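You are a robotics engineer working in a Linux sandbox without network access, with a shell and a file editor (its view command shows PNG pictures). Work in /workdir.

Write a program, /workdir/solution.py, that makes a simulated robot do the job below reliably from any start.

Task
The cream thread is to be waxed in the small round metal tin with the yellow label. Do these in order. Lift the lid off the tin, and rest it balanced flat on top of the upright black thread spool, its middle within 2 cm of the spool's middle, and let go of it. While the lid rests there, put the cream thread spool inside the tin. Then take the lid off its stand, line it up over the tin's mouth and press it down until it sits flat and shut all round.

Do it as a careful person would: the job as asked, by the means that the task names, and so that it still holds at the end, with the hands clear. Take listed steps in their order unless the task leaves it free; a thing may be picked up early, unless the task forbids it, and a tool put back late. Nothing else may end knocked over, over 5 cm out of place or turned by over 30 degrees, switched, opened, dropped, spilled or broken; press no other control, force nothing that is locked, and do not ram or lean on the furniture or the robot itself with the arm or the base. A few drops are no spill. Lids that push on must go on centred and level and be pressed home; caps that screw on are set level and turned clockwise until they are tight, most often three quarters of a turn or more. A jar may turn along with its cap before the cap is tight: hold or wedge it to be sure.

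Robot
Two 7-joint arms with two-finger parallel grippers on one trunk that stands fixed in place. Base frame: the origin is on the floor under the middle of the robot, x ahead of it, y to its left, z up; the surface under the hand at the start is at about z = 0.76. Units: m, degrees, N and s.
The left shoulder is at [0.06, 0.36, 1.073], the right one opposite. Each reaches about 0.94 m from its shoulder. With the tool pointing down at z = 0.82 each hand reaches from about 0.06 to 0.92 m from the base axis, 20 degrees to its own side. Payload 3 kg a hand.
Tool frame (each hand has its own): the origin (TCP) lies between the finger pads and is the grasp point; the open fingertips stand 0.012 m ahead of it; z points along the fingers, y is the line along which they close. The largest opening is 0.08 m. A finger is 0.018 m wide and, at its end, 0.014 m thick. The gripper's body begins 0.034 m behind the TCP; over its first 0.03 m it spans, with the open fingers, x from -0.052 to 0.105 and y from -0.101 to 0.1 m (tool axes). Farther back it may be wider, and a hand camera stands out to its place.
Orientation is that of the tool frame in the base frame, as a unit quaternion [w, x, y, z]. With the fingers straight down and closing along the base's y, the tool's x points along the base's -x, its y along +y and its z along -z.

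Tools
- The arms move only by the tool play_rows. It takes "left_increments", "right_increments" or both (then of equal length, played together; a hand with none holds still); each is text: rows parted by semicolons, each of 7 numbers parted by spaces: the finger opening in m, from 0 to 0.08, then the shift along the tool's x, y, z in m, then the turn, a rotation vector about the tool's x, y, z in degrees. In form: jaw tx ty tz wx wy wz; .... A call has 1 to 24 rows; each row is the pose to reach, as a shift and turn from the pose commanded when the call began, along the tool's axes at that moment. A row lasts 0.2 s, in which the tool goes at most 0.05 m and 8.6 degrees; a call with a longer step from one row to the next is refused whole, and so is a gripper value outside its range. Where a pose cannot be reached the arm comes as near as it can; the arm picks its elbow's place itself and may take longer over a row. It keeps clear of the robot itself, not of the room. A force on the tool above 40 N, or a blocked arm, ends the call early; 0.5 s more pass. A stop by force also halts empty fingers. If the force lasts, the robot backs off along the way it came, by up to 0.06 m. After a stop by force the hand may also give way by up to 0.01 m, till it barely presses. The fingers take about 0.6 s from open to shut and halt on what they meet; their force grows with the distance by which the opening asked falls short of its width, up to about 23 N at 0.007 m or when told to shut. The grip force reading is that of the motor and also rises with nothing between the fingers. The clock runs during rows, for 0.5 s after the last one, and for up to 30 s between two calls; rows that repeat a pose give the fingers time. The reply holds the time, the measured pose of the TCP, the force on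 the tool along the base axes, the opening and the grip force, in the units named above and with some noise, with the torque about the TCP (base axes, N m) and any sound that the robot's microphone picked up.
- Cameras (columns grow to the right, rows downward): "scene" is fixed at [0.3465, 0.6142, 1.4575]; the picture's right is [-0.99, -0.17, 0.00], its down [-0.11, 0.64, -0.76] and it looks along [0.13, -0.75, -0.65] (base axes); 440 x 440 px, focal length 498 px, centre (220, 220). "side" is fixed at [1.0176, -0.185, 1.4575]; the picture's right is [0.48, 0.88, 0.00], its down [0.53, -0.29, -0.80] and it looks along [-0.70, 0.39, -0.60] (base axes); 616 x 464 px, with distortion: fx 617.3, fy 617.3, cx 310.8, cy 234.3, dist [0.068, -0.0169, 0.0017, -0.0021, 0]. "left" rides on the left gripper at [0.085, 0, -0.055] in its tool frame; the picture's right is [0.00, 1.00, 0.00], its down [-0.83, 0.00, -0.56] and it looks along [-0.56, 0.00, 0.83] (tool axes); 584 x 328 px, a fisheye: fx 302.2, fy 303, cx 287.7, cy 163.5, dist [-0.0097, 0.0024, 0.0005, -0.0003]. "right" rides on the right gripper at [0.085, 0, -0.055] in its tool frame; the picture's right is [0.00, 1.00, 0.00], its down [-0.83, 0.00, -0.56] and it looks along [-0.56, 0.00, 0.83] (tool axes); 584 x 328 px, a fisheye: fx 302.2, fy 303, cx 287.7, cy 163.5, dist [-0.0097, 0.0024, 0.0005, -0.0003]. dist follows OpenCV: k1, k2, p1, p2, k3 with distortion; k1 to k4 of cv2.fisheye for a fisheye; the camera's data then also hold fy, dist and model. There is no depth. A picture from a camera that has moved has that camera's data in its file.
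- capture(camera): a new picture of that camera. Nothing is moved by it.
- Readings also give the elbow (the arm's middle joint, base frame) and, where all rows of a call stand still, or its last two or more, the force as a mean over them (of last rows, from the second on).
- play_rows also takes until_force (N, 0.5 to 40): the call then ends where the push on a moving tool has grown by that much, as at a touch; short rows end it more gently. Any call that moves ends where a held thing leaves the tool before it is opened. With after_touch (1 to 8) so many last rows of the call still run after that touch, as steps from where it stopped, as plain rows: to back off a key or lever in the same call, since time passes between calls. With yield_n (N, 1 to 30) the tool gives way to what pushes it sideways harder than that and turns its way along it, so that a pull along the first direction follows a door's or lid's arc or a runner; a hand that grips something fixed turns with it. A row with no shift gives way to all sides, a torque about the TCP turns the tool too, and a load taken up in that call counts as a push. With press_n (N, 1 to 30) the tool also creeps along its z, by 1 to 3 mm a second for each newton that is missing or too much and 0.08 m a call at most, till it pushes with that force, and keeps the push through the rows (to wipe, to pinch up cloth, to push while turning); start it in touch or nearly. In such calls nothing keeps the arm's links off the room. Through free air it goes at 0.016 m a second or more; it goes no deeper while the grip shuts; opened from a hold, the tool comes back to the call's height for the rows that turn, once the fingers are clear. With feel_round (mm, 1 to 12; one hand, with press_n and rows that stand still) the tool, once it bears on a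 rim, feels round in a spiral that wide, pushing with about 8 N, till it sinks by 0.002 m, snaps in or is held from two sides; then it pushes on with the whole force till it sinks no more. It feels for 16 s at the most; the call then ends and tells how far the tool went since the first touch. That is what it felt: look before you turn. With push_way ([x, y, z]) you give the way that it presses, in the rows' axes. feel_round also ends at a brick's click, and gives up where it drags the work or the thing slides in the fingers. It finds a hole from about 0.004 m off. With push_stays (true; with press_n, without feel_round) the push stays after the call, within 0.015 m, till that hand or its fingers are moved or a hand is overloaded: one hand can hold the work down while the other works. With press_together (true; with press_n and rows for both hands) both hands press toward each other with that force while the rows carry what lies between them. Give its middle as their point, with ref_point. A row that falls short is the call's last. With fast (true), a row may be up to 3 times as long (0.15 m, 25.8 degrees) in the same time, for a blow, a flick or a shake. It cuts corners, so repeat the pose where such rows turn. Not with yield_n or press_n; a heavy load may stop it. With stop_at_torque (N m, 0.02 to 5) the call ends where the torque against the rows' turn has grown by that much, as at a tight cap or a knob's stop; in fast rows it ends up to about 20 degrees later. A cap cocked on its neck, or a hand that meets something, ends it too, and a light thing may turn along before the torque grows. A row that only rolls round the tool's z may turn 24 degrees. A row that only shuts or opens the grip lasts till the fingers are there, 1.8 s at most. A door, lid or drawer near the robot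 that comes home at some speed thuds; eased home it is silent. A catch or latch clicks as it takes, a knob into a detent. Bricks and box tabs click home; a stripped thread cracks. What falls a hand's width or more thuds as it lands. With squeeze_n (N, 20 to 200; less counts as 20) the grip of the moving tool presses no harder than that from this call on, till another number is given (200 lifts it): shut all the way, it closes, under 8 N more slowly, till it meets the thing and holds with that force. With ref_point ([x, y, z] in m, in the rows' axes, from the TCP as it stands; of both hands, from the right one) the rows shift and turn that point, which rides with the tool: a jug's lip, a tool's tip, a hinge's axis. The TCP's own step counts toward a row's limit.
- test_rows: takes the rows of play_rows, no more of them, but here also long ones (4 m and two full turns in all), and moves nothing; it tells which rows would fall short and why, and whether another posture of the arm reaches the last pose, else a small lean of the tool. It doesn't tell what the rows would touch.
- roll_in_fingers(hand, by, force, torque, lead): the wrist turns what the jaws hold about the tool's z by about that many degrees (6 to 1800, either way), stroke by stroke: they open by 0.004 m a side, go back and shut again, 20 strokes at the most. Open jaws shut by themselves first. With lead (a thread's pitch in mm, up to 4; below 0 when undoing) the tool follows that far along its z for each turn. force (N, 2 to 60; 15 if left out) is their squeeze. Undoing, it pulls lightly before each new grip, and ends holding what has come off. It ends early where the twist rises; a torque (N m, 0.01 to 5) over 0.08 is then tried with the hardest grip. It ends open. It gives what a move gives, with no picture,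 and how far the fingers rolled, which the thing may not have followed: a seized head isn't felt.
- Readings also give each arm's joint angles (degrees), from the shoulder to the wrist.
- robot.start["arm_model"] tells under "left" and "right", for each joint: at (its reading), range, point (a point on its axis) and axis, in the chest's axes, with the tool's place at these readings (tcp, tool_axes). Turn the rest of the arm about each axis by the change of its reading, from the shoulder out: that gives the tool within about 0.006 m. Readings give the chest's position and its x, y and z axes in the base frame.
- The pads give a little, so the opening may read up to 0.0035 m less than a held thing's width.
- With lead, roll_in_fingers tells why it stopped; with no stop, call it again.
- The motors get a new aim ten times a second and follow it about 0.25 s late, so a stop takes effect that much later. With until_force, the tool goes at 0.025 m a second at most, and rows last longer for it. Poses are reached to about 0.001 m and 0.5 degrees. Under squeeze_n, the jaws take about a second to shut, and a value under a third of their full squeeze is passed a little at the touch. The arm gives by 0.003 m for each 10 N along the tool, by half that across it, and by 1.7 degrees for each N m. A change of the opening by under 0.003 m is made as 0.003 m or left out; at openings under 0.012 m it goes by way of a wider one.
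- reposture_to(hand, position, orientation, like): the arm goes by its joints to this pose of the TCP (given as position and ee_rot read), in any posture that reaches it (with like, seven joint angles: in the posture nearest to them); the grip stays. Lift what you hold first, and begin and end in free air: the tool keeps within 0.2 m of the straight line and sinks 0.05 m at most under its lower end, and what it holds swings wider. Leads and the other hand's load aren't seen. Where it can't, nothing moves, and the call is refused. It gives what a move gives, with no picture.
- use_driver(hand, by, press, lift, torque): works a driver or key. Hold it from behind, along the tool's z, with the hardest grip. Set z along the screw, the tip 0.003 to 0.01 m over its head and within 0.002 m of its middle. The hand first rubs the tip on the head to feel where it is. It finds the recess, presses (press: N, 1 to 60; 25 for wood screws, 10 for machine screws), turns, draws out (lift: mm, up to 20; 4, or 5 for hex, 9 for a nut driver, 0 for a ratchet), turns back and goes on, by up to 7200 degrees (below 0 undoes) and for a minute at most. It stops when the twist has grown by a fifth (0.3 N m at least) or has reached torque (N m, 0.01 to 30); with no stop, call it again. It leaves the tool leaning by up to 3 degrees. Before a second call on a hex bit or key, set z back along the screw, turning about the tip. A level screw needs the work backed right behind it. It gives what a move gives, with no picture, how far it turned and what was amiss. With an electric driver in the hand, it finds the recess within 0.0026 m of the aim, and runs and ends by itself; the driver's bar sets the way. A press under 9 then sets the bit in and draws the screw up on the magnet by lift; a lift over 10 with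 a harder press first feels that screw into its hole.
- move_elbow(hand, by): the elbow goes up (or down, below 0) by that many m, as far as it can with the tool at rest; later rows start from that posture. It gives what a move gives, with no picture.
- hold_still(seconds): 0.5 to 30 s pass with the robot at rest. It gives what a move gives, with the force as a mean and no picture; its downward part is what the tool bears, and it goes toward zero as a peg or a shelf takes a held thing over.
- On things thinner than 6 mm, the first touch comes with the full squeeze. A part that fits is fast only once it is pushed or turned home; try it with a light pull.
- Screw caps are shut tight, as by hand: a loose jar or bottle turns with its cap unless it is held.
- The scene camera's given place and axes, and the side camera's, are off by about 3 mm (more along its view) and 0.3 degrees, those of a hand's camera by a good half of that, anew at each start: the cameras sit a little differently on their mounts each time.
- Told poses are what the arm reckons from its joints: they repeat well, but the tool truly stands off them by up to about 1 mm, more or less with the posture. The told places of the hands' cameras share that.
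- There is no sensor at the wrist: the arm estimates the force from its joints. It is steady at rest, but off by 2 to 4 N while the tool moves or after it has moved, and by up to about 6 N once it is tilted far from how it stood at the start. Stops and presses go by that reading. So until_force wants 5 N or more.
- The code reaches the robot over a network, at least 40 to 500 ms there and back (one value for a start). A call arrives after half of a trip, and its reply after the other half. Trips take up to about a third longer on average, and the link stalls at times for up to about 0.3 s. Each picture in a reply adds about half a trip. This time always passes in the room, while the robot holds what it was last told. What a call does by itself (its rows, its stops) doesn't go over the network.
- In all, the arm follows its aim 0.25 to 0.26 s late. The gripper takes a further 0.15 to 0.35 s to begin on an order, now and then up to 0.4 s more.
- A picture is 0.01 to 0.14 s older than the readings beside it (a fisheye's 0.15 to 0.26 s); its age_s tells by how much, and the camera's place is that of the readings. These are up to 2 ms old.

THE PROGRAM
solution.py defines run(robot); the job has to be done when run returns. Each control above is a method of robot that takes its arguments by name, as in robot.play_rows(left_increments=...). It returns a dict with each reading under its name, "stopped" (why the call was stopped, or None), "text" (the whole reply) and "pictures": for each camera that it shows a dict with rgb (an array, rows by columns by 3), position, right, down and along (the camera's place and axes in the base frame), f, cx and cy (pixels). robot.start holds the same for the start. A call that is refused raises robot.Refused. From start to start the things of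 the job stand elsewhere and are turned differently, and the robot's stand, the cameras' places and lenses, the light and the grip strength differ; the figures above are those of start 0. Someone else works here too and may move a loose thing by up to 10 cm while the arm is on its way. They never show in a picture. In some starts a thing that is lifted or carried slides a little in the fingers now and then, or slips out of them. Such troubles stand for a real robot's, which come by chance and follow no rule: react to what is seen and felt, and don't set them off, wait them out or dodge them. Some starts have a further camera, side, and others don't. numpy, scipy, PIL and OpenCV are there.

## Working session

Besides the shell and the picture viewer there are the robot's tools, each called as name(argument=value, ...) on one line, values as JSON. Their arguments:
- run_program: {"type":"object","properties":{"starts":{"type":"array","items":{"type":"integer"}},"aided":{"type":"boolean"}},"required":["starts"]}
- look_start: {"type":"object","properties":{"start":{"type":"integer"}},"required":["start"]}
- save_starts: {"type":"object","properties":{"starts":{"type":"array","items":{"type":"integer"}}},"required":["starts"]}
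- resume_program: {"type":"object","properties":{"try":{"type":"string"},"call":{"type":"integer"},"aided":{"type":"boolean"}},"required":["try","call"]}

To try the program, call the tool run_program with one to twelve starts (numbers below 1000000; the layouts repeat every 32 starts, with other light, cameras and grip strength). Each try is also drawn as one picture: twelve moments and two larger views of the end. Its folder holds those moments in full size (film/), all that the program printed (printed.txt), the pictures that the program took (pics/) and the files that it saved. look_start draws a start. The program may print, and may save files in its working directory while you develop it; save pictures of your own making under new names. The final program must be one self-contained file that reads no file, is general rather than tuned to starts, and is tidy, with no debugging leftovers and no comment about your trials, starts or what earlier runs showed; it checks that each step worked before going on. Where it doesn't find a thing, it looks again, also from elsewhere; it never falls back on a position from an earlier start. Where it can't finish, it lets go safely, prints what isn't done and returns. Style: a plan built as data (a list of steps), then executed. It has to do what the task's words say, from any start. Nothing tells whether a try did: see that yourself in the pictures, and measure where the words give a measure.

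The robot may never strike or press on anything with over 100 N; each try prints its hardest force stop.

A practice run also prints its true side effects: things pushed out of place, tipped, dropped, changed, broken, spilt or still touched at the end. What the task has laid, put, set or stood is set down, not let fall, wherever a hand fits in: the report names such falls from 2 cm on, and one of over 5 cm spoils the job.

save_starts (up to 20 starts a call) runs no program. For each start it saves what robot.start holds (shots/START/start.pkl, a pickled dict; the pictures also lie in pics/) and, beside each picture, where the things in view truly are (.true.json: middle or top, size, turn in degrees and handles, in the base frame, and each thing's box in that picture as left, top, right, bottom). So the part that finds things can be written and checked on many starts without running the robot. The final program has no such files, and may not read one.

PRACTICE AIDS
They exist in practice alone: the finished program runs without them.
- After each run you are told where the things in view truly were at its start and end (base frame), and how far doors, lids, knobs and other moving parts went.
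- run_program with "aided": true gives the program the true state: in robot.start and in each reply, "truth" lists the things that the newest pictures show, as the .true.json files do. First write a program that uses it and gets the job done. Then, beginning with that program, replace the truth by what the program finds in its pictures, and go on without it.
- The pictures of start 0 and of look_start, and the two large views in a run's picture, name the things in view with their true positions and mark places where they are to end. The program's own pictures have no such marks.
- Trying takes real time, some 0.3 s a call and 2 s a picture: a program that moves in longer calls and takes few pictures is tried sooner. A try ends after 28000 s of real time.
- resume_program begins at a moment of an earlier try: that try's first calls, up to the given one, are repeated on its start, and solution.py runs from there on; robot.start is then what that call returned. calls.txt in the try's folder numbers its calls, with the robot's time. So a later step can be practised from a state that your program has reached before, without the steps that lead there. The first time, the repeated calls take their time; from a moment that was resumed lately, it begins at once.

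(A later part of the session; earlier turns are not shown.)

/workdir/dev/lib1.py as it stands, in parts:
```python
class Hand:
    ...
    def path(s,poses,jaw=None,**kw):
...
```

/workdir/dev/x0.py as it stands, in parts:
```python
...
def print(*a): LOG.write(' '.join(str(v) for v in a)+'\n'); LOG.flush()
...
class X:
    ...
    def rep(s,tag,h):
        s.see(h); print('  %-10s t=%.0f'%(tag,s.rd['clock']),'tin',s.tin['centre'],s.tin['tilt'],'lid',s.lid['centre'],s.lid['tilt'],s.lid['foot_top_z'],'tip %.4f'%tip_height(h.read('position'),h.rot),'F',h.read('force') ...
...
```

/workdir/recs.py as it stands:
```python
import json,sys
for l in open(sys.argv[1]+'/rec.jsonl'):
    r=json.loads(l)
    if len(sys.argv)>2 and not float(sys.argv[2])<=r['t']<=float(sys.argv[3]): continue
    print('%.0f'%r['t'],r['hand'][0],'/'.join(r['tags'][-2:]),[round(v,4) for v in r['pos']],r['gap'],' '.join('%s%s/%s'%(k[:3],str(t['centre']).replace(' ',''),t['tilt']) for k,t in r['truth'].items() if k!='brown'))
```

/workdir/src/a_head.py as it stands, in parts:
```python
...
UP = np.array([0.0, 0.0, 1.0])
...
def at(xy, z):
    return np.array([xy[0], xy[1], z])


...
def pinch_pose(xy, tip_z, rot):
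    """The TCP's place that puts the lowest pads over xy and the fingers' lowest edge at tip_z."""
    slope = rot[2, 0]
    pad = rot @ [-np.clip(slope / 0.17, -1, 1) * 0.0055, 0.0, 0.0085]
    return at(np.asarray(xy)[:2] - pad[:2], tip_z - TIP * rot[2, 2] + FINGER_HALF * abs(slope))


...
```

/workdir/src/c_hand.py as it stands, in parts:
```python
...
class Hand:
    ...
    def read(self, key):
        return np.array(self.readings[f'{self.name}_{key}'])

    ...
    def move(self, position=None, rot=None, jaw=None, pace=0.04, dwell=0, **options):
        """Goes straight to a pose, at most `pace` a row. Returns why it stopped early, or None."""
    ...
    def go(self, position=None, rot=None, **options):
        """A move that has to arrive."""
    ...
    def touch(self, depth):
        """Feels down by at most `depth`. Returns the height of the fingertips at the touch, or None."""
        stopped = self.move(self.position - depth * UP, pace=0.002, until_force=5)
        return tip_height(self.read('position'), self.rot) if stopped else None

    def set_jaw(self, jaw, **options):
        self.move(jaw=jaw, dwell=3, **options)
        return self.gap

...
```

View /workdir/runs/024_start15/film.png

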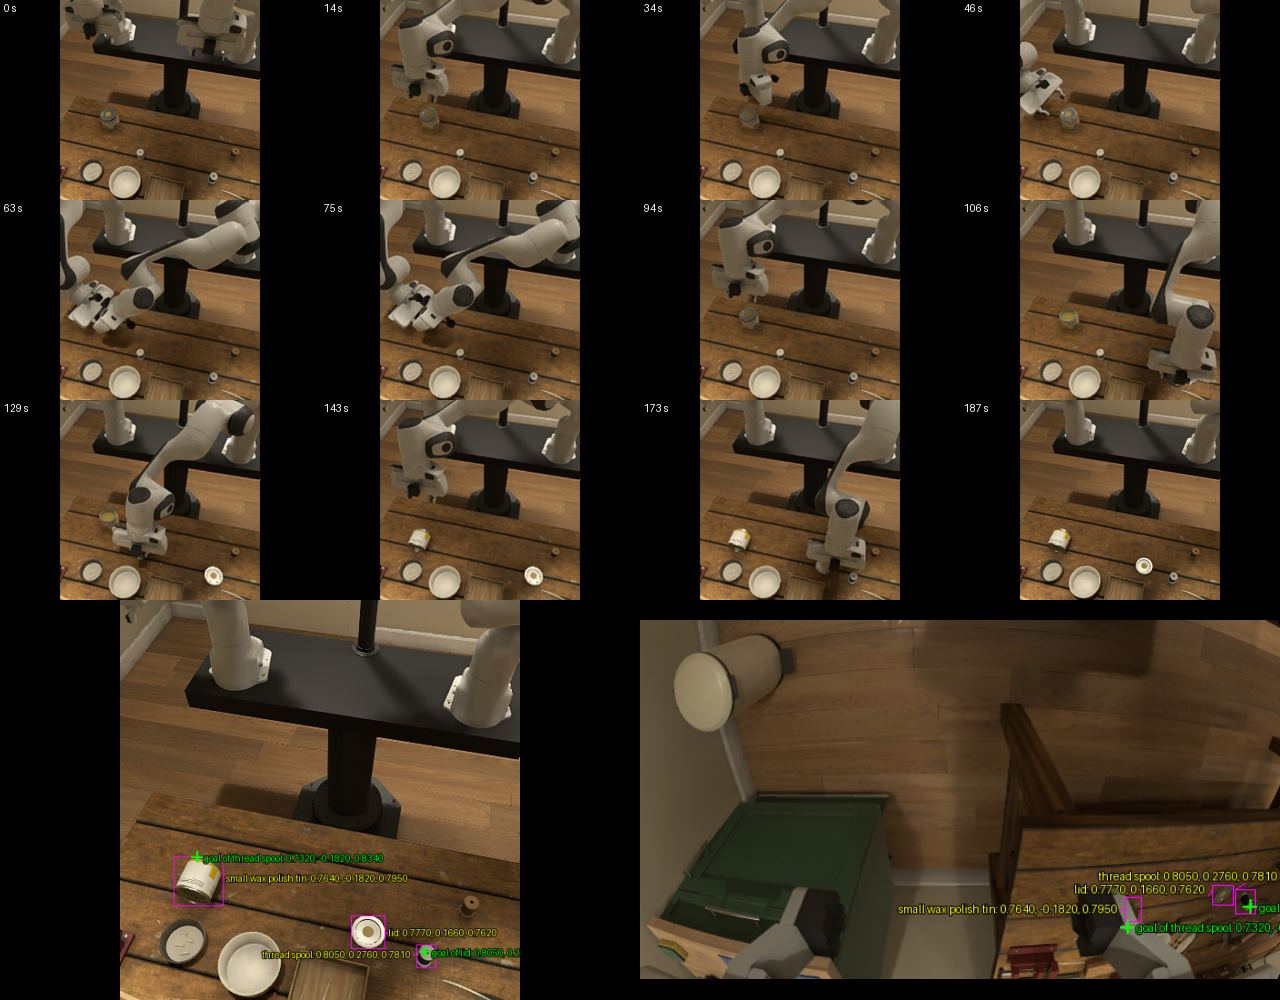

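```bash
cd /workdir && cat xb.sh dev/x0.py dev/x4.py; cat runs/024_start10/log.txt; python recs.py runs/024_start10 130 400
```

```text
cat src/a_head.py src/b_arm.py src/c_hand.py dev/model0.py "$@" > solution.py
LOG=open('log.txt','w')
def print(*a): LOG.write(' '.join(str(v) for v in a)+'\n'); LOG.flush()
POLE=Cylinder(np.zeros(2),0.035,2.0)
np.set_printoptions(precision=4,suppress=True,linewidth=200)
class X:
    def __init__(s,robot):
        robot.start.setdefault("arm_model",MODEL0["arm_model"]); s.robot=robot; s.rd=dict(robot.start); s.h={n:Hand(robot,n,s.rd) for n in HANDS}; s.known={}
        s.absorb(robot.start['truth'])
    def absorb(s,truth):
        sp=[]
        for t in truth:
            if t['name']=='lid': s.lid=t
            if t['name']=='small wax polish tin': s.tin=t
            if t['name']=='thread spool': sp.append(t)
        if not s.known: s.known={k:np.array(t['centre'][:2]) for k,t in enumerate(sp)}
    def see(s,h):
        r=s.robot.capture(camera=h.name); s.absorb(r['truth']); return r['pictures'][h.name]
    def rep(s,tag,h):
        s.see(h); print('  %-10s t=%.0f'%(tag,s.rd['clock']),'tin',s.tin['centre'],s.tin['tilt'],'lid',s.lid['centre'],s.lid['tilt'],s.lid['foot_top_z'],'tip %.4f'%tip_height(h.read('position'),h.rot),'F',h.read('force'),'gap',h.gap,h.heard); h.heard=''
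    @property
    def T(s): return np.array(s.tin['centre'][:2])
    def park(s,h):
        h.rise(0.95); p=np.array([0.33,h.side*0.5,1.08]); R=orientation(0); h.swing(p,R,h.arm.posture(p,R))
    def vplan(s,tin):
        obs=[Cylinder(xy,SPOOL_R,TABLE+SPOOL_H) for xy in s.known.values()]; out=[]
        for holder,puller in ((s.h['left'],s.h['right']),(s.h['right'],s.h['left'])):
            for az in range(-120,121,15):
                u=heading(az); Rh=orientation(az,63,True); ph=at(tin,0.821)-0.008*u
                Rl=orientation(az+180,42); pl=pinch_pose(tin,0.8315,Rl)
                room=min(clearance(hand_points(ph-b*u,Rh,OPEN),obs) for b in (0,0.025,0.05))
                if room<0.003: continue
                qh=holder.arm.posture(ph,Rh)
                if qh is None: continue
                ql=puller.arm.posture(pl,Rl)
                if ql is None: continue
                bh,bl=holder.arm.balls(qh),puller.arm.balls(ql)
                c=min(between(bh,bl),*(clearance(b[0],[POLE],b[1]) for b in (bh,bl)))
                if c<0.03: continue
                out.append((holder.arm.strain(qh)+puller.arm.strain(ql)+200*max(0,0.08-c)+2000*max(0,0.008-room)+20*max(0,-u[0]),holder,puller,az,Rh,Rl,qh,ql,room))
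        return min(out,key=lambda o:o[0])
    def pop(s,verbose=True):
        tin=s.T; c,H,L,az,Rh,Rl,qh,ql,room=s.vplan(tin); u=heading(az); print('V',H.name,az,'cost %.0f room %.3f'%(c,room))
        s.park(L); H.rise(0.95)
        ph=at(tin,0.821)-0.008*u; pre=ph-0.05*u+0.12*UP
        H.swing(pre,Rh,H.arm.solve(pre,Rh,qh)); H.go(ph-0.05*u+0.015*UP,Rh,jaw=OPEN); s.see(H); tin=s.T; ph=at(tin,0.821)-0.008*u
        H.go(ph-0.03*u); H.go(ph,pace=0.01); H.set_jaw(0); s.rep('held',H); tin=s.T
        pl=pinch_pose(tin,0.8315,Rl); pre=pl+0.08*u+0.09*UP
        L.swing(pre,Rl,L.arm.solve(pre,Rl,ql)); L.go(pl+0.02*u+0.02*UP,Rl,jaw=0.045); L.go(pl+0.012*UP); z=L.touch(0.014); s.rep('touch',L)
        L.go(L.position+0.005*UP); L.set_jaw(OPEN); L.land(pinch_pose(tin,z-0.0038,Rl)); s.rep('landed',L); L.set_jaw(0); s.rep('pinched',L)
        for k in range(4):
            r=L.move(L.position+0.0015*UP,dwell=2); s.rep('pull',L)
        L.go(L.position-0.003*UP); L.set_jaw(OPEN); s.rep('open',L)
        L.go(L.position+0.015*UP); L.go(L.position+0.08*u+0.07*UP); H.set_jaw(OPEN); H.go(H.position-0.05*u,pace=0.02); s.rep('free',H); s.park(H)
        return L
    def upright(s,L,xy):
        p=at(xy,0.93); best=[]
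        for lean in (0,15,25):
            for az in ((0,-30,30) if lean==0 else (bearing(p-L.arm.base),)):
                R=orientation(az,lean); q=L.arm.posture(at(xy,0.82),R)
                if q is not None and L.arm.solve(p,R,q) is not None: best.append((L.arm.strain(q)+lean,R,L.arm.solve(p,R,q)))
        _,R,q=min(best,key=lambda b:b[0]); L.rise(0.92); L.swing(p,R,q); L.go(p,R); return R
    def pick(s,L,tip):
        s.see(L); xy=np.array(s.lid['centre'][:2]); L.go(pinch_pose(xy,tip+0.02,L.rot),jaw=OPEN); L.land(pinch_pose(xy,tip,L.rot)); L.set_jaw(0,squeeze_n=20); s.rep('regrip',L)
def run(robot):
    robot.start['truth']=robot.capture(camera='right')['truth']
    x=X(robot); L=x.h['right']; L.jaw=0; x.rep('start',L)
    def feel(tag,xy,jaw=0.0):
        L.go(pinch_pose(xy,0.845,L.rot)); L.set_jaw(jaw); L.go(pinch_pose(xy,0.842,L.rot)); z=L.touch(0.012); x.rep(tag,L); L.go(L.position+0.006*UP); return z
    p=L.position.copy(); L.go(p+0.05*UP); L.go(p+[0,-.05,.05]); L.go(p+0.05*UP); x.see(L); p[:2]+=x.T-x.lid['centre'][:2]; L.go(p+0.004*UP); x.rep('over',L)
    for k in range(9):
        r=L.move(L.position-0.0013*UP,dwell=2); x.rep('gripped',L)
    L.set_jaw(OPEN); x.rep('opened',L); feel('after',x.T); feel('after',x.T)
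    for speed in (0.008,0.014):
        L=x.pop(); x.upright(L,x.T); x.pick(L,0.8320); p=L.position.copy(); L.go(p+0.008*UP); x.see(L); p[:2]+=x.T-x.lid['centre'][:2]
        L.land(p+[0,0,0.0003]); L.set_jaw(OPEN); L.go(L.position+0.012*UP); L.set_jaw(0); x.rep('let go',L)
        L.go(pinch_pose(x.T,0.837+2*speed-0.007,L.rot)); r=L.move(pinch_pose(x.T,0.830,L.rot),pace=speed,dwell=3); x.rep('brisk',L); print(r); feel('after',x.T)
    reach ('right', [((0, 0), 11), ((0, 0), 11)], 't=6')
    touch 0.8354
    set_jaw ((0.08,), 0.08, '')
done: find and gauge the tin
    hold_plan ('left', -30)
    set_jaw ((0.0,), 0.0715, '')
    touch 0.8352
    set_jaw ((0.08,), 0.08, '')
    set_jaw ((0.0,), 0.0692, '')
    set_jaw ((0.08,), 0.08, 'heard: pop')
    set_jaw ((0.08,), 0.08, '')
done: pull the lid loose
    reach ('right', [((0, 0), 11), ((0, 0), 11)], 't=101')
    set_jaw ((0.0,), 0.0688, 'heard: pop')
    lid_offset [-0.0002 -0.0003 -0.0064]
    touch 0.8016
    set_jaw ((0.08,), 0.0798, 'heard: pop')
done: rest the lid on the black spool
    reach ('right', [((0, 0), 7), ((0, 0), 13)], 't=130')
    set_jaw ((0.0,), 0.0268, 'heard: pop')
    set_jaw ((0.0318,), 0.0299, 'heard: pop')
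    set_jaw ((0.0,), 0.0, 'heard: pop')
done: put the cream spool in the tin
    reach ('right', [((0, 0), 8), ((0, 0), 13)], 't=161')
    set_jaw ((0.0,), 0.069, 'heard: pop')
    lid_offset [-0.0001 -0.0004 -0.0039]
lay the lid on the tin: the right hand was stopped: stopped in row 1 (right hand): the force on the tool passed its limit at 40 N (the readings are from after the stop); the commanded pose is now the measured one
    touch None
    set_jaw ((0.08,), 0.08, 'heard: pop')
    reach ('right', [((0, 0), 8), ((0, 0), 14)], 't=210')
    set_jaw ((0.0,), 0.069, 'heard: pop')
    lid_offset [ 0.0002  0.0001 -0.0046]
    set_jaw ((0.08,), 0.08, 'heard: pop')
done: lay the lid on the tin
    touch 0.8354
done: press the lid shut
    set_jaw ((0.03,), 0.0303, 'heard: snap')
done: take the hands away
130 r sight/rest_lid [0.3396, 0.1612, 0.8817] 0.0798 tin[0.309,-0.057,0.795]/0 lid[0.356,0.162,0.805]/0 bla[0.357,0.161,0.781]/0 cre[0.397,-0.01,0.781]/0
137 r approach/load_tin [0.3971, -0.0098, 0.95] 0.0517 tin[0.309,-0.057,0.795]/0 lid[0.356,0.162,0.805]/0 bla[0.357,0.161,0.781]/0 cre[0.397,-0.01,0.781]/0
139 r approach/load_tin [0.3919, -0.0108, 0.8637] 0.0517 tin[0.309,-0.057,0.795]/0 lid[0.356,0.162,0.805]/0 bla[0.357,0.161,0.781]/0 cre[0.397,-0.01,0.781]/0
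150 r sight/load_tin [0.3358, -0.058, 0.8913] 0.0268 tin[0.309,-0.057,0.795]/0 lid[0.356,0.162,0.805]/0 bla[0.357,0.161,0.781]/0 cre[0.336,-0.058,0.868]/0
166 r take_lid/lay_lid [0.356, 0.1619, 0.9503] 0.0798 tin[0.309,-0.058,0.795]/0 lid[0.356,0.162,0.805]/0 bla[0.357,0.161,0.781]/0 cre[0.309,-0.058,0.785]/0
168 r take_lid/lay_lid [0.3505, 0.1621, 0.8669] 0.0798 tin[0.309,-0.058,0.795]/0 lid[0.356,0.162,0.805]/0 bla[0.357,0.161,0.781]/0 cre[0.309,-0.058,0.785]/0
180 r sight/lay_lid [0.3381, -0.0566, 0.8799] 0.069 tin[0.309,-0.058,0.795]/0 lid[0.338,-0.057,0.874]/0 bla[0.357,0.161,0.781]/0 cre[0.309,-0.058,0.785]/0
210 l take_lid/lay_lid [0.3202, 0.1802, 0.9997] 0.08 tin[0.309,-0.058,0.795]/0 lid[0.356,0.162,0.805]/0 bla[0.357,0.161,0.781]/0 cre[0.309,-0.058,0.785]/0
217 r take_lid/lay_lid [0.3554, 0.1611, 0.9499] 0.08 tin[0.309,-0.058,0.795]/0 lid[0.356,0.162,0.805]/0 bla[0.357,0.161,0.781]/0 cre[0.309,-0.058,0.785]/0
220 r take_lid/lay_lid [0.3507, 0.1613, 0.8667] 0.08 tin[0.309,-0.058,0.795]/0 lid[0.356,0.162,0.805]/0 bla[0.357,0.161,0.781]/0 cre[0.309,-0.058,0.785]/0
233 r sight/lay_lid [0.3378, -0.0591, 0.8816] 0.069 tin[0.309,-0.058,0.795]/0 lid[0.338,-0.059,0.875]/0 bla[0.357,0.161,0.781]/0 cre[0.309,-0.058,0.785]/0
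253 r sight/lay_lid [0.3149, -0.0582, 0.8818] 0.08 tin[0.309,-0.058,0.795]/0 lid[0.309,-0.058,0.835]/0 bla[0.357,0.161,0.781]/0 cre[0.309,-0.058,0.785]/0
259 r approach/press_lid [0.3086, -0.058, 0.9497] 0.0003 tin[0.309,-0.058,0.795]/0 lid[0.309,-0.058,0.835]/0 bla[0.357,0.161,0.781]/0 cre[0.309,-0.058,0.785]/0
261 r approach/press_lid [0.3044, -0.0574, 0.8976] 0.0003 tin[0.309,-0.058,0.795]/0 lid[0.309,-0.058,0.835]/0 bla[0.357,0.161,0.781]/0 cre[0.309,-0.058,0.785]/0
```

```bash
cd /workdir && awk '$2>178 && $2<258' runs/024_start10/calls.txt | tr '\n' ';'; ls runs/024_start10/film; cat runs/024_start10/printed.txt
```

```text
110 180.1 s play_rows;111 180.5 s capture;112 181.9 s play_rows;113 183.0 s play_rows;114 184.5 s play_rows;115 185.9 s play_rows;116 188.0 s play_rows;117 193.7 s play_rows;118 198.8 s play_rows;119 201.0 s play_rows;120 202.7 s play_rows;121 206.3 s reposture_to;122 208.4 s reposture_to;123 209.5 s play_rows;124 209.9 s capture;125 212.5 s reposture_to;126 216.2 s reposture_to;127 217.3 s play_rows;128 217.8 s capture;129 219.7 s play_rows;130 220.1 s capture;131 221.4 s play_rows;132 222.8 s play_rows;133 223.9 s play_rows;134 225.1 s play_rows;135 226.2 s play_rows;136 227.4 s play_rows;137 229.7 s play_rows;138 231.0 s play_rows;139 233.2 s play_rows;140 233.6 s capture;141 234.9 s play_rows;142 236.1 s play_rows;143 237.2 s play_rows;144 238.6 s play_rows;145 239.7 s play_rows;146 240.9 s play_rows;147 242.0 s play_rows;148 243.2 s play_rows;149 244.3 s play_rows;150 245.5 s play_rows;151 246.6 s play_rows;152 247.8 s play_rows;153 249.0 s play_rows;154 251.0 s play_rows;155 252.3 s play_rows;156 253.4 s play_rows;157 253.8 s capture;158 255.6 s play_rows;159 257.7 s reposture_to;00_0s.png
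01_17s.png
02_35s.png
03_55s.png
04_73s.png
05_93s.png
06_122s.png
07_144s.png
08_170s.png
09_206s.png
10_242s.png
11_277s.png
```

View /workdir/runs/024_start10/film.png

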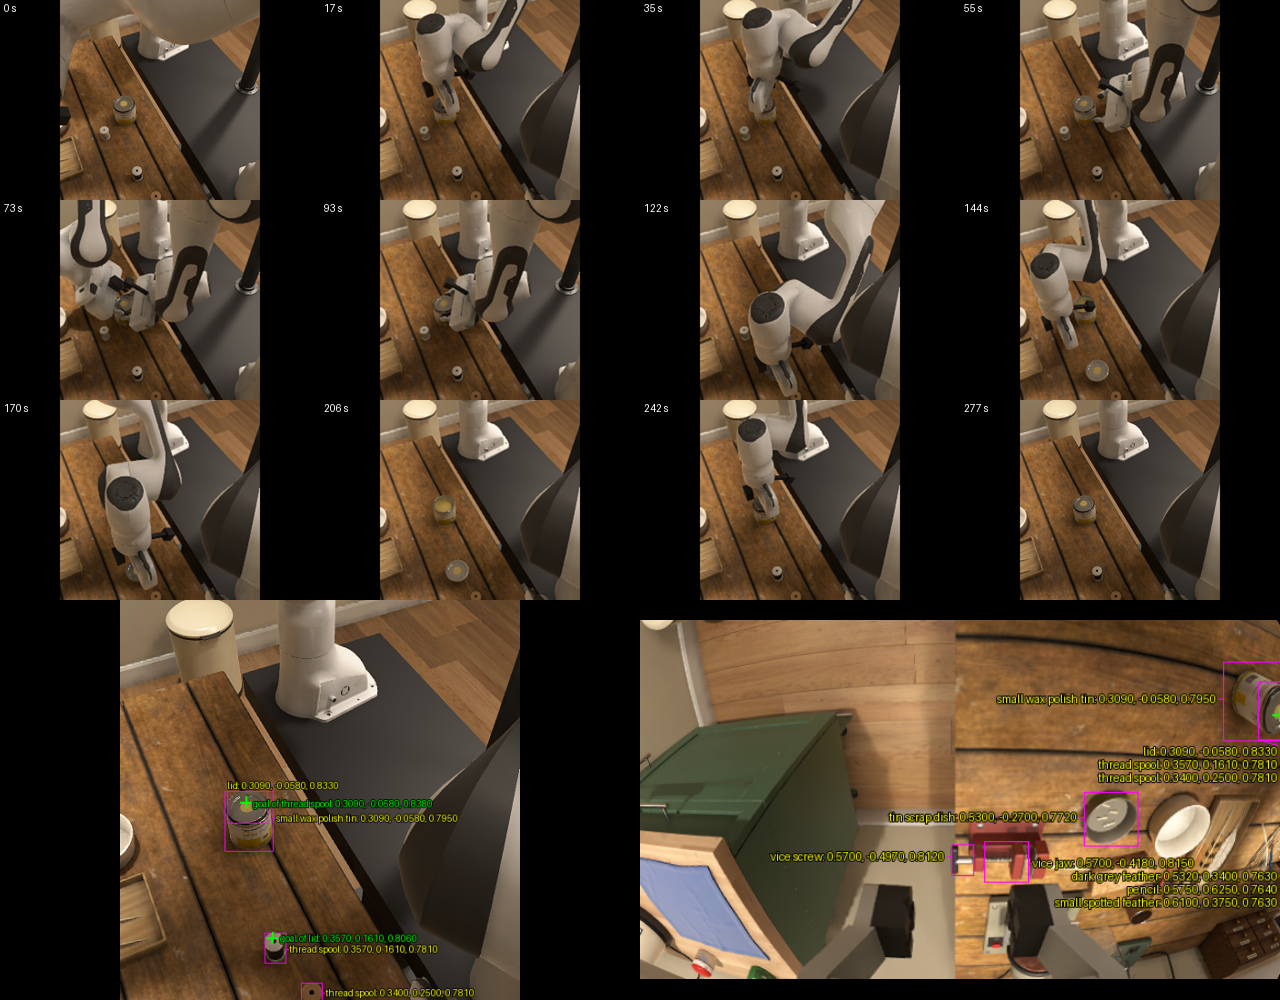

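```bash
cd /workdir && cat > dev/x5.py <<'E'
def run(robot):
    robot.start['truth']=robot.capture(camera='left')['truth']
    x=X(robot); L=x.h['left']; L.jaw=0.032; x.rep('start',L)
    for k in range(4):
        L.move(L.position+0.012*UP,pace=0.02); x.rep('up',L)
    L.set_jaw(0); x.rep('shut',L)
E
sh xb.sh dev/x0.py dev/x5.py
```

```text
(no output)
```

resume_program(try="024_start15", call=101, aided=true)

```text
start 15: the program ran to its end; ended at 147 s after 12 calls; force stops 0; side effects: wax tin tipped; wax tin was pushed out of place; picture: runs/025_start15/film.png
truly, at the start (base frame, m): small wax polish tin middle [0.659, -0.178, 0.795], turned 31.0 degrees; lid middle [0.659, -0.178, 0.833], turned 31.0 degrees; thread spool middle [0.805, 0.276, 0.781], turned 41.0 degrees; thread spool middle [0.778, -0.007, 0.781], turned 6.0 degrees; thread spool middle [0.69, 0.35, 0.781], turned -90.0 degrees
truly, at the end (base frame, m): small wax polish tin middle [0.775, -0.186, 0.796], turned 90.0 degrees; lid middle [0.806, 0.275, 0.805], turned 31.0 degrees; thread spool middle [0.805, 0.276, 0.781], turned 42.0 degrees; thread spool middle [0.837, -0.201, 0.781], turned 92.0 degrees; tin scrap dish middle [0.887, -0.17, 0.772], turned -89.0 degrees; waste quill stub middle [0.889, -0.178, 0.766], turned -79.0 degrees; waste quill stub middle [0.902, -0.162, 0.766], turned -68.0 degrees; vice jaw middle [0.92, -0.318, 0.815], slid to 0.0 (shut 0.0, open 0.012); white soaking dish middle [0.895, -0.03, 0.78], turned -90.0 degrees; vice screw middle [0.92, -0.397, 0.812], turned to 0.0 degrees (shut 0.0, open 1440.0); wooden stirring stick middle [0.995, -0.215, 0.761], turned -98.0 degrees; sanding block middle [1.005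, -0.11, 0.776], turned -80.0 degrees
truly, parts that move: vice jaw slides from 0 (shut) to 12 (open) mm: 0 at the start, 0 to 0 on the way, 0 at the end; vice screw turns from 0 (shut) to 1440 (open) degrees: 0 at the start, 0 to 0 on the way, 0 at the end
```

```bash
cd /workdir && cat runs/025_start15/log.txt; cat > dev/x6.py <<'E'
def run(robot):
    robot.start['truth']=robot.capture(camera='right')['truth']
    x=X(robot); L=x.h['right']; L.jaw=0.0; x.rep('start',L); print(L.read('joint angles'),np.degrees(L.arm.limits).T)
    rest=at(L.position,0.844)
    for k in range(4):
      for dz in (0.004,0):
        r=L.move(rest+dz*UP); print(r,L.read('joint angles'),L.read('position')); x.rep('dz',L)
E
sh xb.sh dev/x0.py dev/x6.py
```

```text
  start      t=139 tin [0.665, -0.18, 0.859] 9 lid [0.806, 0.275, 0.805] 0 [0.803, 0.806] tip 0.8771 F [-0.1 -1.9 -3. ] gap 0.031 
  up         t=140 tin [0.665, -0.179, 0.872] 9 lid [0.806, 0.275, 0.805] 0 [0.803, 0.806] tip 0.8896 F [-0.1 -1.  -3.2] gap 0.031 
  up         t=141 tin [0.665, -0.179, 0.883] 9 lid [0.806, 0.275, 0.805] 0 [0.803, 0.806] tip 0.9009 F [-0.5 -1.4 -3.1] gap 0.031 
  up         t=142 tin [0.665, -0.179, 0.896] 9 lid [0.806, 0.275, 0.805] 0 [0.803, 0.806] tip 0.9139 F [ 0.1 -0.3 -2.4] gap 0.031 
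  up         t=143 tin [0.665, -0.18, 0.907] 9 lid [0.806, 0.275, 0.805] 0 [0.803, 0.806] tip 0.9257 F [ 1.3  0.2 -2.8] gap 0.031 
  shut       t=146 tin [0.775, -0.186, 0.796] 90 lid [0.806, 0.275, 0.805] 0 [0.803, 0.806] tip 0.9263 F [0.1 0.3 1.1] gap 0.0 heard: thud
```

resume_program(try="024_start10", call=112, aided=true)

```text
start 10: the program ran to its end; ended at 198 s after 18 calls; force stops 0; side effects: wax tin/cap is still touched; picture: runs/026_start10/film.png
truly, at the start (base frame, m): small wax polish tin middle [0.309, -0.057, 0.795], turned -169.0 degrees; lid middle [0.309, -0.057, 0.833], turned -169.0 degrees; thread spool middle [0.357, 0.161, 0.781], turned 100.0 degrees; thread spool middle [0.397, -0.01, 0.781], turned 45.0 degrees; vice jaw middle [0.57, -0.418, 0.815], slid to 0.0 (shut 0.0, open 0.012); tin scrap dish middle [0.53, -0.27, 0.772], turned -90.0 degrees; waste quill stub middle [0.548, -0.262, 0.766], turned -69.0 degrees; waste quill stub middle [0.536, -0.278, 0.766], turned -81.0 degrees; waste quill stub middle [0.524, -0.262, 0.766], turned -93.0 degrees; waste quill stub middle [0.512, -0.278, 0.766], turned -105.0 degrees; barred wing feather middle [0.619, 0.236, 0.764], turned -21.0 degrees; white goose feather middle [0.63, 0.054, 0.77], turned -1.0 degrees; speckled pheasant feather middle [0.641, 0.247, 0.763], turned -11.0 degrees; tan downy feather middle [0.645, 0.262, 0.764], turned -12.0 degrees; sanding block middle [0.655, -0.21, 0.776], turned -80.0 degrees; barred tail feather middle [0.634, 0.013, 0.77], turned 0.0 degrees
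truly, at the end (base frame, m): small wax polish tin middle [0.309, -0.058, 0.795], turned -170.0 degrees; lid middle [0.309, -0.058, 0.839], turned -169.0 degrees; thread spool middle [0.357, 0.161, 0.781], turned 100.0 degrees; thread spool middle [0.309, -0.058, 0.785], turned 44.0 degrees; white soaking dish middle [0.545, -0.13, 0.78], turned -90.0 degrees; waste quill stub middle [0.524, -0.262, 0.766], turned -93.0 degrees; waste quill stub middle [0.512, -0.278, 0.766], turned -105.0 degrees; thread spool middle [0.34, 0.25, 0.781], turned -90.0 degrees; tin scrap dish middle [0.53, -0.27, 0.772], turned -90.0 degrees; waste quill stub middle [0.548, -0.262, 0.766], turned -69.0 degrees; waste quill stub middle [0.536, -0.278, 0.766], turned -81.0 degrees; long feather tray middle [0.63, 0.015, 0.77], turned -90.0 degrees; barred tail feather middle [0.634, 0.013, 0.77], turned 0.0 degrees; black-tipped feather middle [0.638, -0.026, 0.769], turned 1.0 degrees; white goose feather middle [0.63, 0.054, 0.77], turned -1.0 degrees; art brush middle [0.67, -0.08, 0.765], turned -2.0 degrees
truly, parts that move: vice jaw slides from 0 (shut) to 12 (open) mm: 0 at the start, 0 to 0 on the way, 0 at the end; vice screw turns from 0 (shut) to 1440 (open) degrees: 0 at the start, 0 to 0 on the way, 0 at the end
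```

```bash
cd /workdir && cat runs/026_start10/log.txt; head -c 1500 runs/024_start10/calls.txt | head -5
```

```text
  start      t=182 tin [0.309, -0.058, 0.795] 0 lid [0.31, -0.058, 0.873] 0 [0.871, 0.875] tip 0.8676 F [ 0.5  0.9 -0.1] gap 0.069 
[ 13.5  -5.2  38.4 157.7   8.   26.5  44.7] [[-164.  -99. -164.    6. -164.  -33. -209.]
 [ 164.   99.  164.  174.  164.  179.  119.]]
None [ 11.5   2.1  38.3 157.7  -2.9  20.6  52.5] [ 0.309  -0.057   0.8493]
  dz         t=184 tin [0.309, -0.058, 0.795] 0 lid [0.31, -0.057, 0.842] 0 [0.84, 0.844] tip 0.8373 F [0.2 0.  2.3] gap 0.069 
None [ 11.5   3.3  37.8 157.6  -4.9  19.8  53.9] [ 0.3093 -0.0571  0.8446]
  dz         t=186 tin [0.309, -0.058, 0.795] 0 lid [0.31, -0.057, 0.838] 0 [0.836, 0.84] tip 0.8326 F [0.3 0.1 3. ] gap 0.069 
None [ 11.4   2.2  38.3 157.7  -2.9  20.6  52.5] [ 0.3092 -0.0574  0.8489]
  dz         t=188 tin [0.309, -0.058, 0.795] 0 lid [0.31, -0.057, 0.842] 0 [0.84, 0.844] tip 0.8369 F [-0.2  0.1  0.1] gap 0.069 
None [ 11.5   3.2  37.8 157.7  -4.8  19.9  53.8] [ 0.3091 -0.0573  0.8448]
  dz         t=190 tin [0.309, -0.058, 0.795] 0 lid [0.31, -0.057, 0.838] 0 [0.836, 0.84] tip 0.8328 F [0.7 0.3 1.3] gap 0.069 
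None [ 11.4   2.3  38.2 157.7  -3.1  20.5  52.6] [ 0.3092 -0.0576  0.8487]
  dz         t=192 tin [0.309, -0.058, 0.795] 0 lid [0.31, -0.057, 0.842] 0 [0.84, 0.844] tip 0.8367 F [ 0.4  0.3 -0.6] gap 0.069 
None [ 11.5   3.2  37.8 157.7  -4.8  19.8  53.8] [ 0.3091 -0.0575  0.8446]
  dz         t=193 tin [0.309, -0.058, 0.795] 0 lid [0.31, -0.058, 0.838] 0 [0.836, 0.84] tip 0.8326 F [-0.2 -0.5  1.1] gap 0.069 
None [ 11.4   2.2  38.3 157.8  -2.9  20.6  52.4] [ 0.3091 -0.0577  0.8487]
  dz         t=195 tin [0.309, -0.058, 0.795] 0 lid [0.31, -0.058, 0.842] 0 [0.84, 0.844] tip 0.8367 F [-0.1  0.6  0.3] gap 0.069 
None [ 11.5   3.1  37.8 157.7  -4.6  19.9  53.7] [ 0.309  -0.0576  0.845 ]
  dz         t=197 tin [0.309, -0.058, 0.795] 0 lid [0.309, -0.058, 0.839] 0 [0.837, 0.84] tip 0.8330 F [-0.2  0.2  2. ] gap 0.069 
1 2.0 s reposture_to
2 4.3 s reposture_to
3 5.5 s play_rows
4 6.0 s capture
5 8.4 s reposture_to
```

```bash
cd /workdir && cat runs/023_start19/log.txt; python recs.py runs/023_start19 140 400; cat dev/plantest.py; awk '$2>170' runs/023_start19/calls.txt | tr '\n' ';'
```

```text
    reach ('left', [((0, 14), 6), ((0, 14), 17)], 't=10')
    touch 0.8353
    set_jaw ((0.08,), 0.0801, '')
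done: find and gauge the tin
    hold_plan ('right', 75)
    set_jaw ((0.0,), 0.0706, '')
    touch 0.8352
    set_jaw ((0.08,), 0.0801, '')
    set_jaw ((0.0,), 0.0686, '')
    set_jaw ((0.08,), 0.0795, 'heard: pop')
    set_jaw ((0.08,), 0.0801, '')
done: pull the lid loose
    reach ('left', [((0, 14), 6), ((0, 14), 17)], 't=82')
    set_jaw ((0.0,), 0.0697, 'heard: pop')
    lid_offset [-0.004   0.0002 -0.0094]
    touch 0.8023
    set_jaw ((0.08,), 0.0798, 'heard: pop')
done: rest the lid on the black spool
    reach ('right', [((-60, 0), 26), ((0, 0), 6)], 't=112')
    set_jaw ((0.0,), 0.0266, '')
    set_jaw ((0.031599999999999996,), 0.0286, '')
    set_jaw ((0.0,), 0.0, '')
done: put the cream spool in the tin
    reach ('left', [((0, 14), 15), ((0, 14), 6)], 't=141')
    set_jaw ((0.0,), 0.0697, 'heard: pop')
    lid_offset [-0.0039 -0.0001 -0.0064]
    set_jaw ((0.08,), 0.0798, 'heard: pop')
done: lay the lid on the tin
press the lid shut: the lid did not snap shut
    set_jaw ((0.03,), 0.03, '')
    set_jaw ((0.03,), 0.03, '')
    reach ('left', [((0, 0), 6), ((0, 0), 6)], 't=185')
    set_jaw ((0.0,), 0.0697, '')
    lid_offset [ 0.0005 -0.0002 -0.0065]
    set_jaw ((0.08,), 0.0795, '')
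done: lay the lid on the tin
    touch 0.8355
done: press the lid shut
    set_jaw ((0.03,), 0.03, 'heard: snap')
done: take the hands away
150 l take_lid/lay_lid [0.8428, 0.0794, 0.9498] 0.0798 tin[0.704,-0.08,0.795]/0 lid[0.842,0.079,0.805]/0 bla[0.847,0.085,0.781]/0 cre[0.704,-0.083,0.785]/0
151 l take_lid/lay_lid [0.8191, 0.0787, 0.8675] 0.0798 tin[0.704,-0.08,0.795]/0 lid[0.842,0.079,0.805]/0 bla[0.847,0.085,0.781]/0 cre[0.704,-0.083,0.785]/0
159 l sight/lay_lid [0.7239, -0.0799, 0.8844] 0.0697 tin[0.704,-0.08,0.795]/0 lid[0.72,-0.08,0.876]/0 bla[0.847,0.085,0.781]/0 cre[0.704,-0.083,0.785]/0
173 l sight/lay_lid [0.6967, -0.0795, 0.8836] 0.0798 tin[0.704,-0.08,0.795]/0 lid[0.704,-0.08,0.835]/0 bla[0.847,0.085,0.781]/0 cre[0.704,-0.083,0.785]/0
176 l approach/press_lid [0.7044, -0.0801, 0.9492] 0.0 tin[0.704,-0.08,0.795]/0 lid[0.704,-0.08,0.835]/0 bla[0.847,0.085,0.781]/0 cre[0.704,-0.083,0.785]/0
177 l approach/press_lid [0.681, -0.0805, 0.8968] 0.0 tin[0.704,-0.08,0.795]/0 lid[0.704,-0.08,0.835]/0 bla[0.847,0.085,0.781]/0 cre[0.704,-0.083,0.785]/0
189 l take_lid/lay_lid [0.704, -0.0802, 0.9498] 0.0801 tin[0.704,-0.08,0.795]/0 lid[0.704,-0.08,0.835]/0 bla[0.847,0.085,0.781]/0 cre[0.705,-0.083,0.785]/0
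190 l take_lid/lay_lid [0.6988, -0.0805, 0.897] 0.0801 tin[0.704,-0.08,0.795]/0 lid[0.704,-0.08,0.835]/0 bla[0.847,0.085,0.781]/0 cre[0.705,-0.083,0.785]/0
196 l sight/lay_lid [0.7325, -0.0798, 0.8815] 0.0697 tin[0.704,-0.08,0.795]/0 lid[0.733,-0.08,0.873]/0 bla[0.847,0.085,0.781]/0 cre[0.705,-0.083,0.785]/0
208 l sight/lay_lid [0.7096, -0.0796, 0.8811] 0.0795 tin[0.703,-0.079,0.795]/0 lid[0.703,-0.079,0.835]/0 bla[0.847,0.085,0.781]/0 cre[0.704,-0.082,0.785]/0
212 l approach/press_lid [0.7019, -0.0798, 0.9498] 0.0 tin[0.703,-0.079,0.795]/0 lid[0.703,-0.079,0.835]/0 bla[0.847,0.085,0.781]/0 cre[0.704,-0.082,0.785]/0
213 l approach/press_lid [0.679, -0.0791, 0.8966] 0.0 tin[0.703,-0.079,0.795]/0 lid[0.703,-0.079,0.835]/0 bla[0.847,0.085,0.781]/0 cre[0.704,-0.082,0.785]/0
import sys,time,pickle
exec(open('src/a_head.py').read()+open('src/b_arm.py').read())
st=pickle.load(open('shots/0/start.pkl','rb'))
arms={h:Arm(st,h) for h in HANDS}
np.set_printoptions(precision=3,suppress=True,linewidth=150)
def cands(tin,others):
    out=[]
    for holder,puller in (HANDS,HANDS[::-1]):
        for az in range(-135,136,15):
            u=heading(az); Rh=orientation(az,63,True); ph=at(tin,0.821)-0.008*u
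            Rl=orientation(az+180,42); pl=pinch_pose(tin,0.8315,Rl)
            qh=arms[holder].posture(ph,Rh)
            if qh is None: continue
            ql=arms[puller].posture(pl,Rl)
            if ql is None: continue
            bh,bl=arms[holder].balls(qh),arms[puller].balls(ql)
            pole=[Cylinder(np.zeros(2),0.035,2.0)]
            out.append((holder,az,round(arms[holder].slack(qh)),round(arms[puller].slack(ql)),round(arms[holder].strain(qh)),round(arms[puller].strain(ql)),
               'arm %.3f pole %.3f low %.3f'%(between(bh,bl),min(clearance(b[0],pole,b[1]) for b in (bh,bl)),min((b[0][:,2]-b[1]).min() for b in (bh,bl))),np.degrees(qh).round(),np.degrees(ql).round()))
    return out
for tin in [(0.36,-0.011),(0.277,-0.112),(0.704,-0.08),(0.659,-0.178)]:
    t=time.time(); c=cands(np.array(tin),[]); print(tin,time.time()-t)
    for x in c: print('  ',*x)
144 171.3 s play_rows;145 172.2 s play_rows;146 173.2 s play_rows;147 173.2 s capture;148 174.2 s play_rows;149 175.2 s reposture_to;150 176.0 s play_rows;151 176.1 s capture;152 177.1 s play_rows;153 177.1 s capture;154 178.5 s play_rows;155 180.1 s play_rows;156 180.9 s play_rows;157 182.8 s play_rows;158 184.6 s play_rows;159 185.4 s reposture_to;160 186.6 s play_rows;161 187.9 s reposture_to;162 188.7 s play_rows;163 188.7 s capture;164 189.7 s play_rows;165 189.8 s capture;166 190.5 s play_rows;167 191.5 s play_rows;168 192.2 s play_rows;169 193.0 s play_rows;170 194.8 s play_rows;171 195.5 s play_rows;172 196.5 s play_rows;173 196.5 s capture;174 197.4 s play_rows;175 198.2 s play_rows;176 198.9 s play_rows;177 199.7 s play_rows;178 200.5 s play_rows;179 201.2 s play_rows;180 202.0 s play_rows;181 202.7 s play_rows;182 203.5 s play_rows;183 204.3 s play_rows;184 205.0 s play_rows;185 206.8 s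 play_rows;186 207.7 s play_rows;187 208.4 s play_rows;188 208.5 s capture;189 209.5 s play_rows;190 210.9 s reposture_to;191 211.7 s play_rows;192 211.8 s capture;193 212.7 s play_rows;194 212.8 s capture;195 214.2 s play_rows;196 215.8 s play_rows;197 216.5 s play_rows;198 217.3 s play_rows;199 219.0 s play_rows;200 219.7 s play_rows;201 221.5 s play_rows;202 222.7 s play_rows;203 225.9 s reposture_to;
```

```bash
cd /workdir && cat > dev/x7.py <<'E'
def run(robot):
    robot.start['truth']=robot.capture(camera='left')['truth']
    x=X(robot); L=x.h['left']; L.jaw=0.0; x.rep('start',L); lid=np.array(x.lid['centre']); shut=0.8353
    for depth in (0.006,0.006,0.008,0.010):
        L.go(pinch_pose(lid,shut+0.012,L.rot),dwell=2)
        r=L.move(pinch_pose(lid,shut-depth,L.rot),pace=0.009,dwell=3); print(depth,r,L.read('position')-L.position); x.rep('push',L)
        L.go(at(L.position,L.position[2]+0.018)); x.rep('up',L)
        L.go(pinch_pose(lid,shut+0.006,L.rot)); 
    print(L.touch(0.012))
E
sh xb.sh dev/x0.py dev/x7.py
```

```text
(no output)
```

resume_program(try="023_start19", call=153, aided=true)

```text
start 19: the program ran to its end; ended at 197 s after 27 calls; force stops 0; side effects: wax tin/cap is still touched; picture: runs/027_start19/film.png
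truly, at the start (base frame, m): small wax polish tin middle [0.704, -0.08, 0.795], turned 155.0 degrees; lid middle [0.704, -0.08, 0.833], turned 155.0 degrees; thread spool middle [0.847, 0.085, 0.781], turned 163.0 degrees; thread spool middle [0.823, -0.131, 0.781], turned -143.0 degrees; thread spool middle [0.79, 0.25, 0.781], turned -90.0 degrees
truly, at the end (base frame, m): small wax polish tin middle [0.706, -0.081, 0.795], turned 155.0 degrees; lid middle [0.706, -0.081, 0.833], turned 154.0 degrees; thread spool middle [0.847, 0.085, 0.781], turned 163.0 degrees; thread spool middle [0.706, -0.084, 0.785], turned -79.0 degrees; white soaking dish middle [0.995, -0.13, 0.78], turned -90.0 degrees; waste quill stub middle [0.962, -0.278, 0.766], turned -105.0 degrees; waste quill stub middle [0.974, -0.262, 0.766], turned -93.0 degrees; tin scrap dish middle [0.98, -0.27, 0.772], turned -90.0 degrees; thread spool middle [0.79, 0.25, 0.781], turned -90.0 degrees; waste quill stub middle [0.986, -0.278, 0.766], turned -81.0 degrees; waste quill stub middle [0.998, -0.262, 0.766], turned -69.0 degrees; long feather tray middle [1.08, 0.015, 0.77], turned -90.0 degrees; barred tail feather middle [1.084, 0.013, 0.77], turned 0.0 degrees; black-tipped feather middle [1.088, -0.026, 0.769], turned 1.0 degrees; white goose feather middle [1.08, 0.054, 0.77], turned -1.0 degrees; sanding block middle [1.105, -0.21, 0.776], turned -80.0 degrees
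truly, parts that move: vice jaw slides from 0 (shut) to 12 (open) mm: 0 at the start, 0 to 0 on the way, 0 at the end
```

```bash
cd /workdir && cat runs/027_start19/log.txt
```

```text
  start      t=177 tin [0.704, -0.08, 0.795] 0 lid [0.704, -0.08, 0.835] 0 [0.833, 0.836] tip 0.8832 F [0.9 0.3 0. ] gap 0.0 
0.006 None [-0.0001  0.0007  0.0057]
  push       t=180 tin [0.705, -0.081, 0.795] 0 lid [0.705, -0.081, 0.833] 0 [0.832, 0.835] tip 0.8350 F [-1.1  0.3 10. ] gap 0.0 heard: snap
  up         t=181 tin [0.705, -0.081, 0.795] 0 lid [0.705, -0.081, 0.833] 0 [0.832, 0.835] tip 0.8473 F [ 1.3 -0.4 -0.6] gap 0.0 
0.006 None [-0.0002  0.0007  0.0059]
  push       t=185 tin [0.705, -0.081, 0.795] 0 lid [0.705, -0.081, 0.833] 0 [0.832, 0.835] tip 0.8352 F [-2.2  2.3 10.5] gap 0.0 
  up         t=186 tin [0.705, -0.081, 0.795] 0 lid [0.705, -0.081, 0.833] 0 [0.832, 0.835] tip 0.8467 F [ 0.5 -0.5 -0.8] gap 0.0 
0.008 None [0.0002 0.0006 0.0079]
  push       t=189 tin [0.705, -0.081, 0.795] 0 lid [0.706, -0.081, 0.833] 0 [0.832, 0.835] tip 0.8352 F [-2.8  2.8 11.2] gap 0.0 
  up         t=190 tin [0.705, -0.081, 0.795] 0 lid [0.705, -0.081, 0.833] 0 [0.832, 0.835] tip 0.8449 F [ 0.9 -0.4 -1.6] gap 0.0 
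0.01 None [0.0005 0.0005 0.0099]
  push       t=194 tin [0.706, -0.082, 0.795] 0 lid [0.706, -0.082, 0.833] 0 [0.832, 0.835] tip 0.8352 F [-2.5  1.4 14.2] gap 0.0 
  up         t=195 tin [0.706, -0.081, 0.795] 0 lid [0.706, -0.081, 0.833] 0 [0.832, 0.835] tip 0.8423 F [-1.3 -1.  -1.4] gap 0.0 
0.8353898885970907
```

```bash
cd /workdir
cat runs/024_start10/pics/004_right.json; cat > dev/data.py <<'E'
import json,glob,os,cv2,numpy as np
def load(run):
    recs=[json.loads(l) for l in open(run+'/rec.jsonl')]
    files=sorted((f for f in glob.glob(run+'/pics/*.json') if not os.path.basename(f).startswith('000_') and not f.endswith('true.json')),key=lambda f:int(os.path.basename(f).split('_')[0]))
    out=[]
    for r,f in zip(recs,files):
        p=json.load(open(f)); 
        assert np.allclose(p['position'],r['cam'],atol=2e-4),(f,)
        p['rgb']=cv2.imread(f[:-5]+'.png')[...,::-1].copy(); r['file']=f[:-5]+'.png'; r['pic']=p; r['run']=os.path.basename(run); out.append(r)
    return out
def runs(*pats): return [r for p in pats for r in sorted(glob.glob('runs/'+p+'_*')) if os.path.exists(r+'/rec.jsonl')]
def sheet(ims,cols,out,scale=1):
    ims=[cv2.resize(i,None,fx=scale,fy=scale,interpolation=cv2.INTER_AREA if scale<1 else cv2.INTER_CUBIC) for i in ims]
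    h=max(i.shape[0] for i in ims); w=max(i.shape[1] for i in ims); rows=(len(ims)+cols-1)//cols
    S=np.zeros((rows*h,cols*w,3),np.uint8)
    for k,i in enumerate(ims): S[k//cols*h:k//cols*h+i.shape[0],k%cols*w:k%cols*w+i.shape[1]]=np.clip(np.nan_to_num(i),0,255)
    cv2.imwrite(out,S[...,::-1])
E
python - <<'E'
import sys; sys.path.insert(0,'dev'); from data import *
R=runs('023','024'); print(R)
D=[load(r) for r in R]
print([len(d) for d in D])
for k,r in enumerate(D[2]): print(k,r['tags'][-3:],r['hand'],r['carry'])
sheet([d[1]['pic']['rgb'] for d in D],2,'m.png')
E
```

```text
['runs/023_start19', 'runs/023_start3', 'runs/024_start0', 'runs/024_start10', 'runs/024_start15', 'runs/024_start18', 'runs/024_start5', 'runs/024_start8']
[32, 24, 28, 28, 24, 24, 27, 24]
0 ['observe', 'search', 'gauge_tin'] left False
1 ['sight', 'approach', 'gauge_tin'] left False
2 ['sight', 'approach', 'gauge_tin'] left False
3 ['calibrate', 'gauge_tin'] left False
4 ['calibrate', 'gauge_tin'] left False
5 ['calibrate', 'gauge_tin'] left False
6 ['calibrate', 'gauge_tin'] left False
7 ['calibrate', 'gauge_tin'] left False
8 ['observe', 'sight', 'loosen_lid'] left False
9 ['observe', 'sight', 'loosen_lid'] left False
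10 ['observe', 'sight', 'loosen_lid'] left False
11 ['approach', 'take_lid', 'rest_lid'] left False
12 ['approach', 'take_lid', 'rest_lid'] left False
13 ['observe', 'sight', 'rest_lid'] left True
14 ['search', 'take_lid', 'rest_lid'] left False
15 ['approach', 'take_lid', 'rest_lid'] left False
16 ['approach', 'take_lid', 'rest_lid'] left False
17 ['observe', 'sight', 'rest_lid'] left True
18 ['observe', 'sight', 'rest_lid'] left False
19 ['sight', 'approach', 'load_tin'] left False
20 ['sight', 'approach', 'load_tin'] left False
21 ['observe', 'sight', 'load_tin'] left True
22 ['approach', 'take_lid', 'lay_lid'] left False
23 ['approach', 'take_lid', 'lay_lid'] left False
24 ['observe', 'sight', 'lay_lid'] left True
25 ['observe', 'sight', 'lay_lid'] left False
26 ['sight', 'approach', 'press_lid'] left False
27 ['sight', 'approach', 'press_lid'] left Falsecat: runs/024_start10/pics/004_right.json: No such file or directory
```

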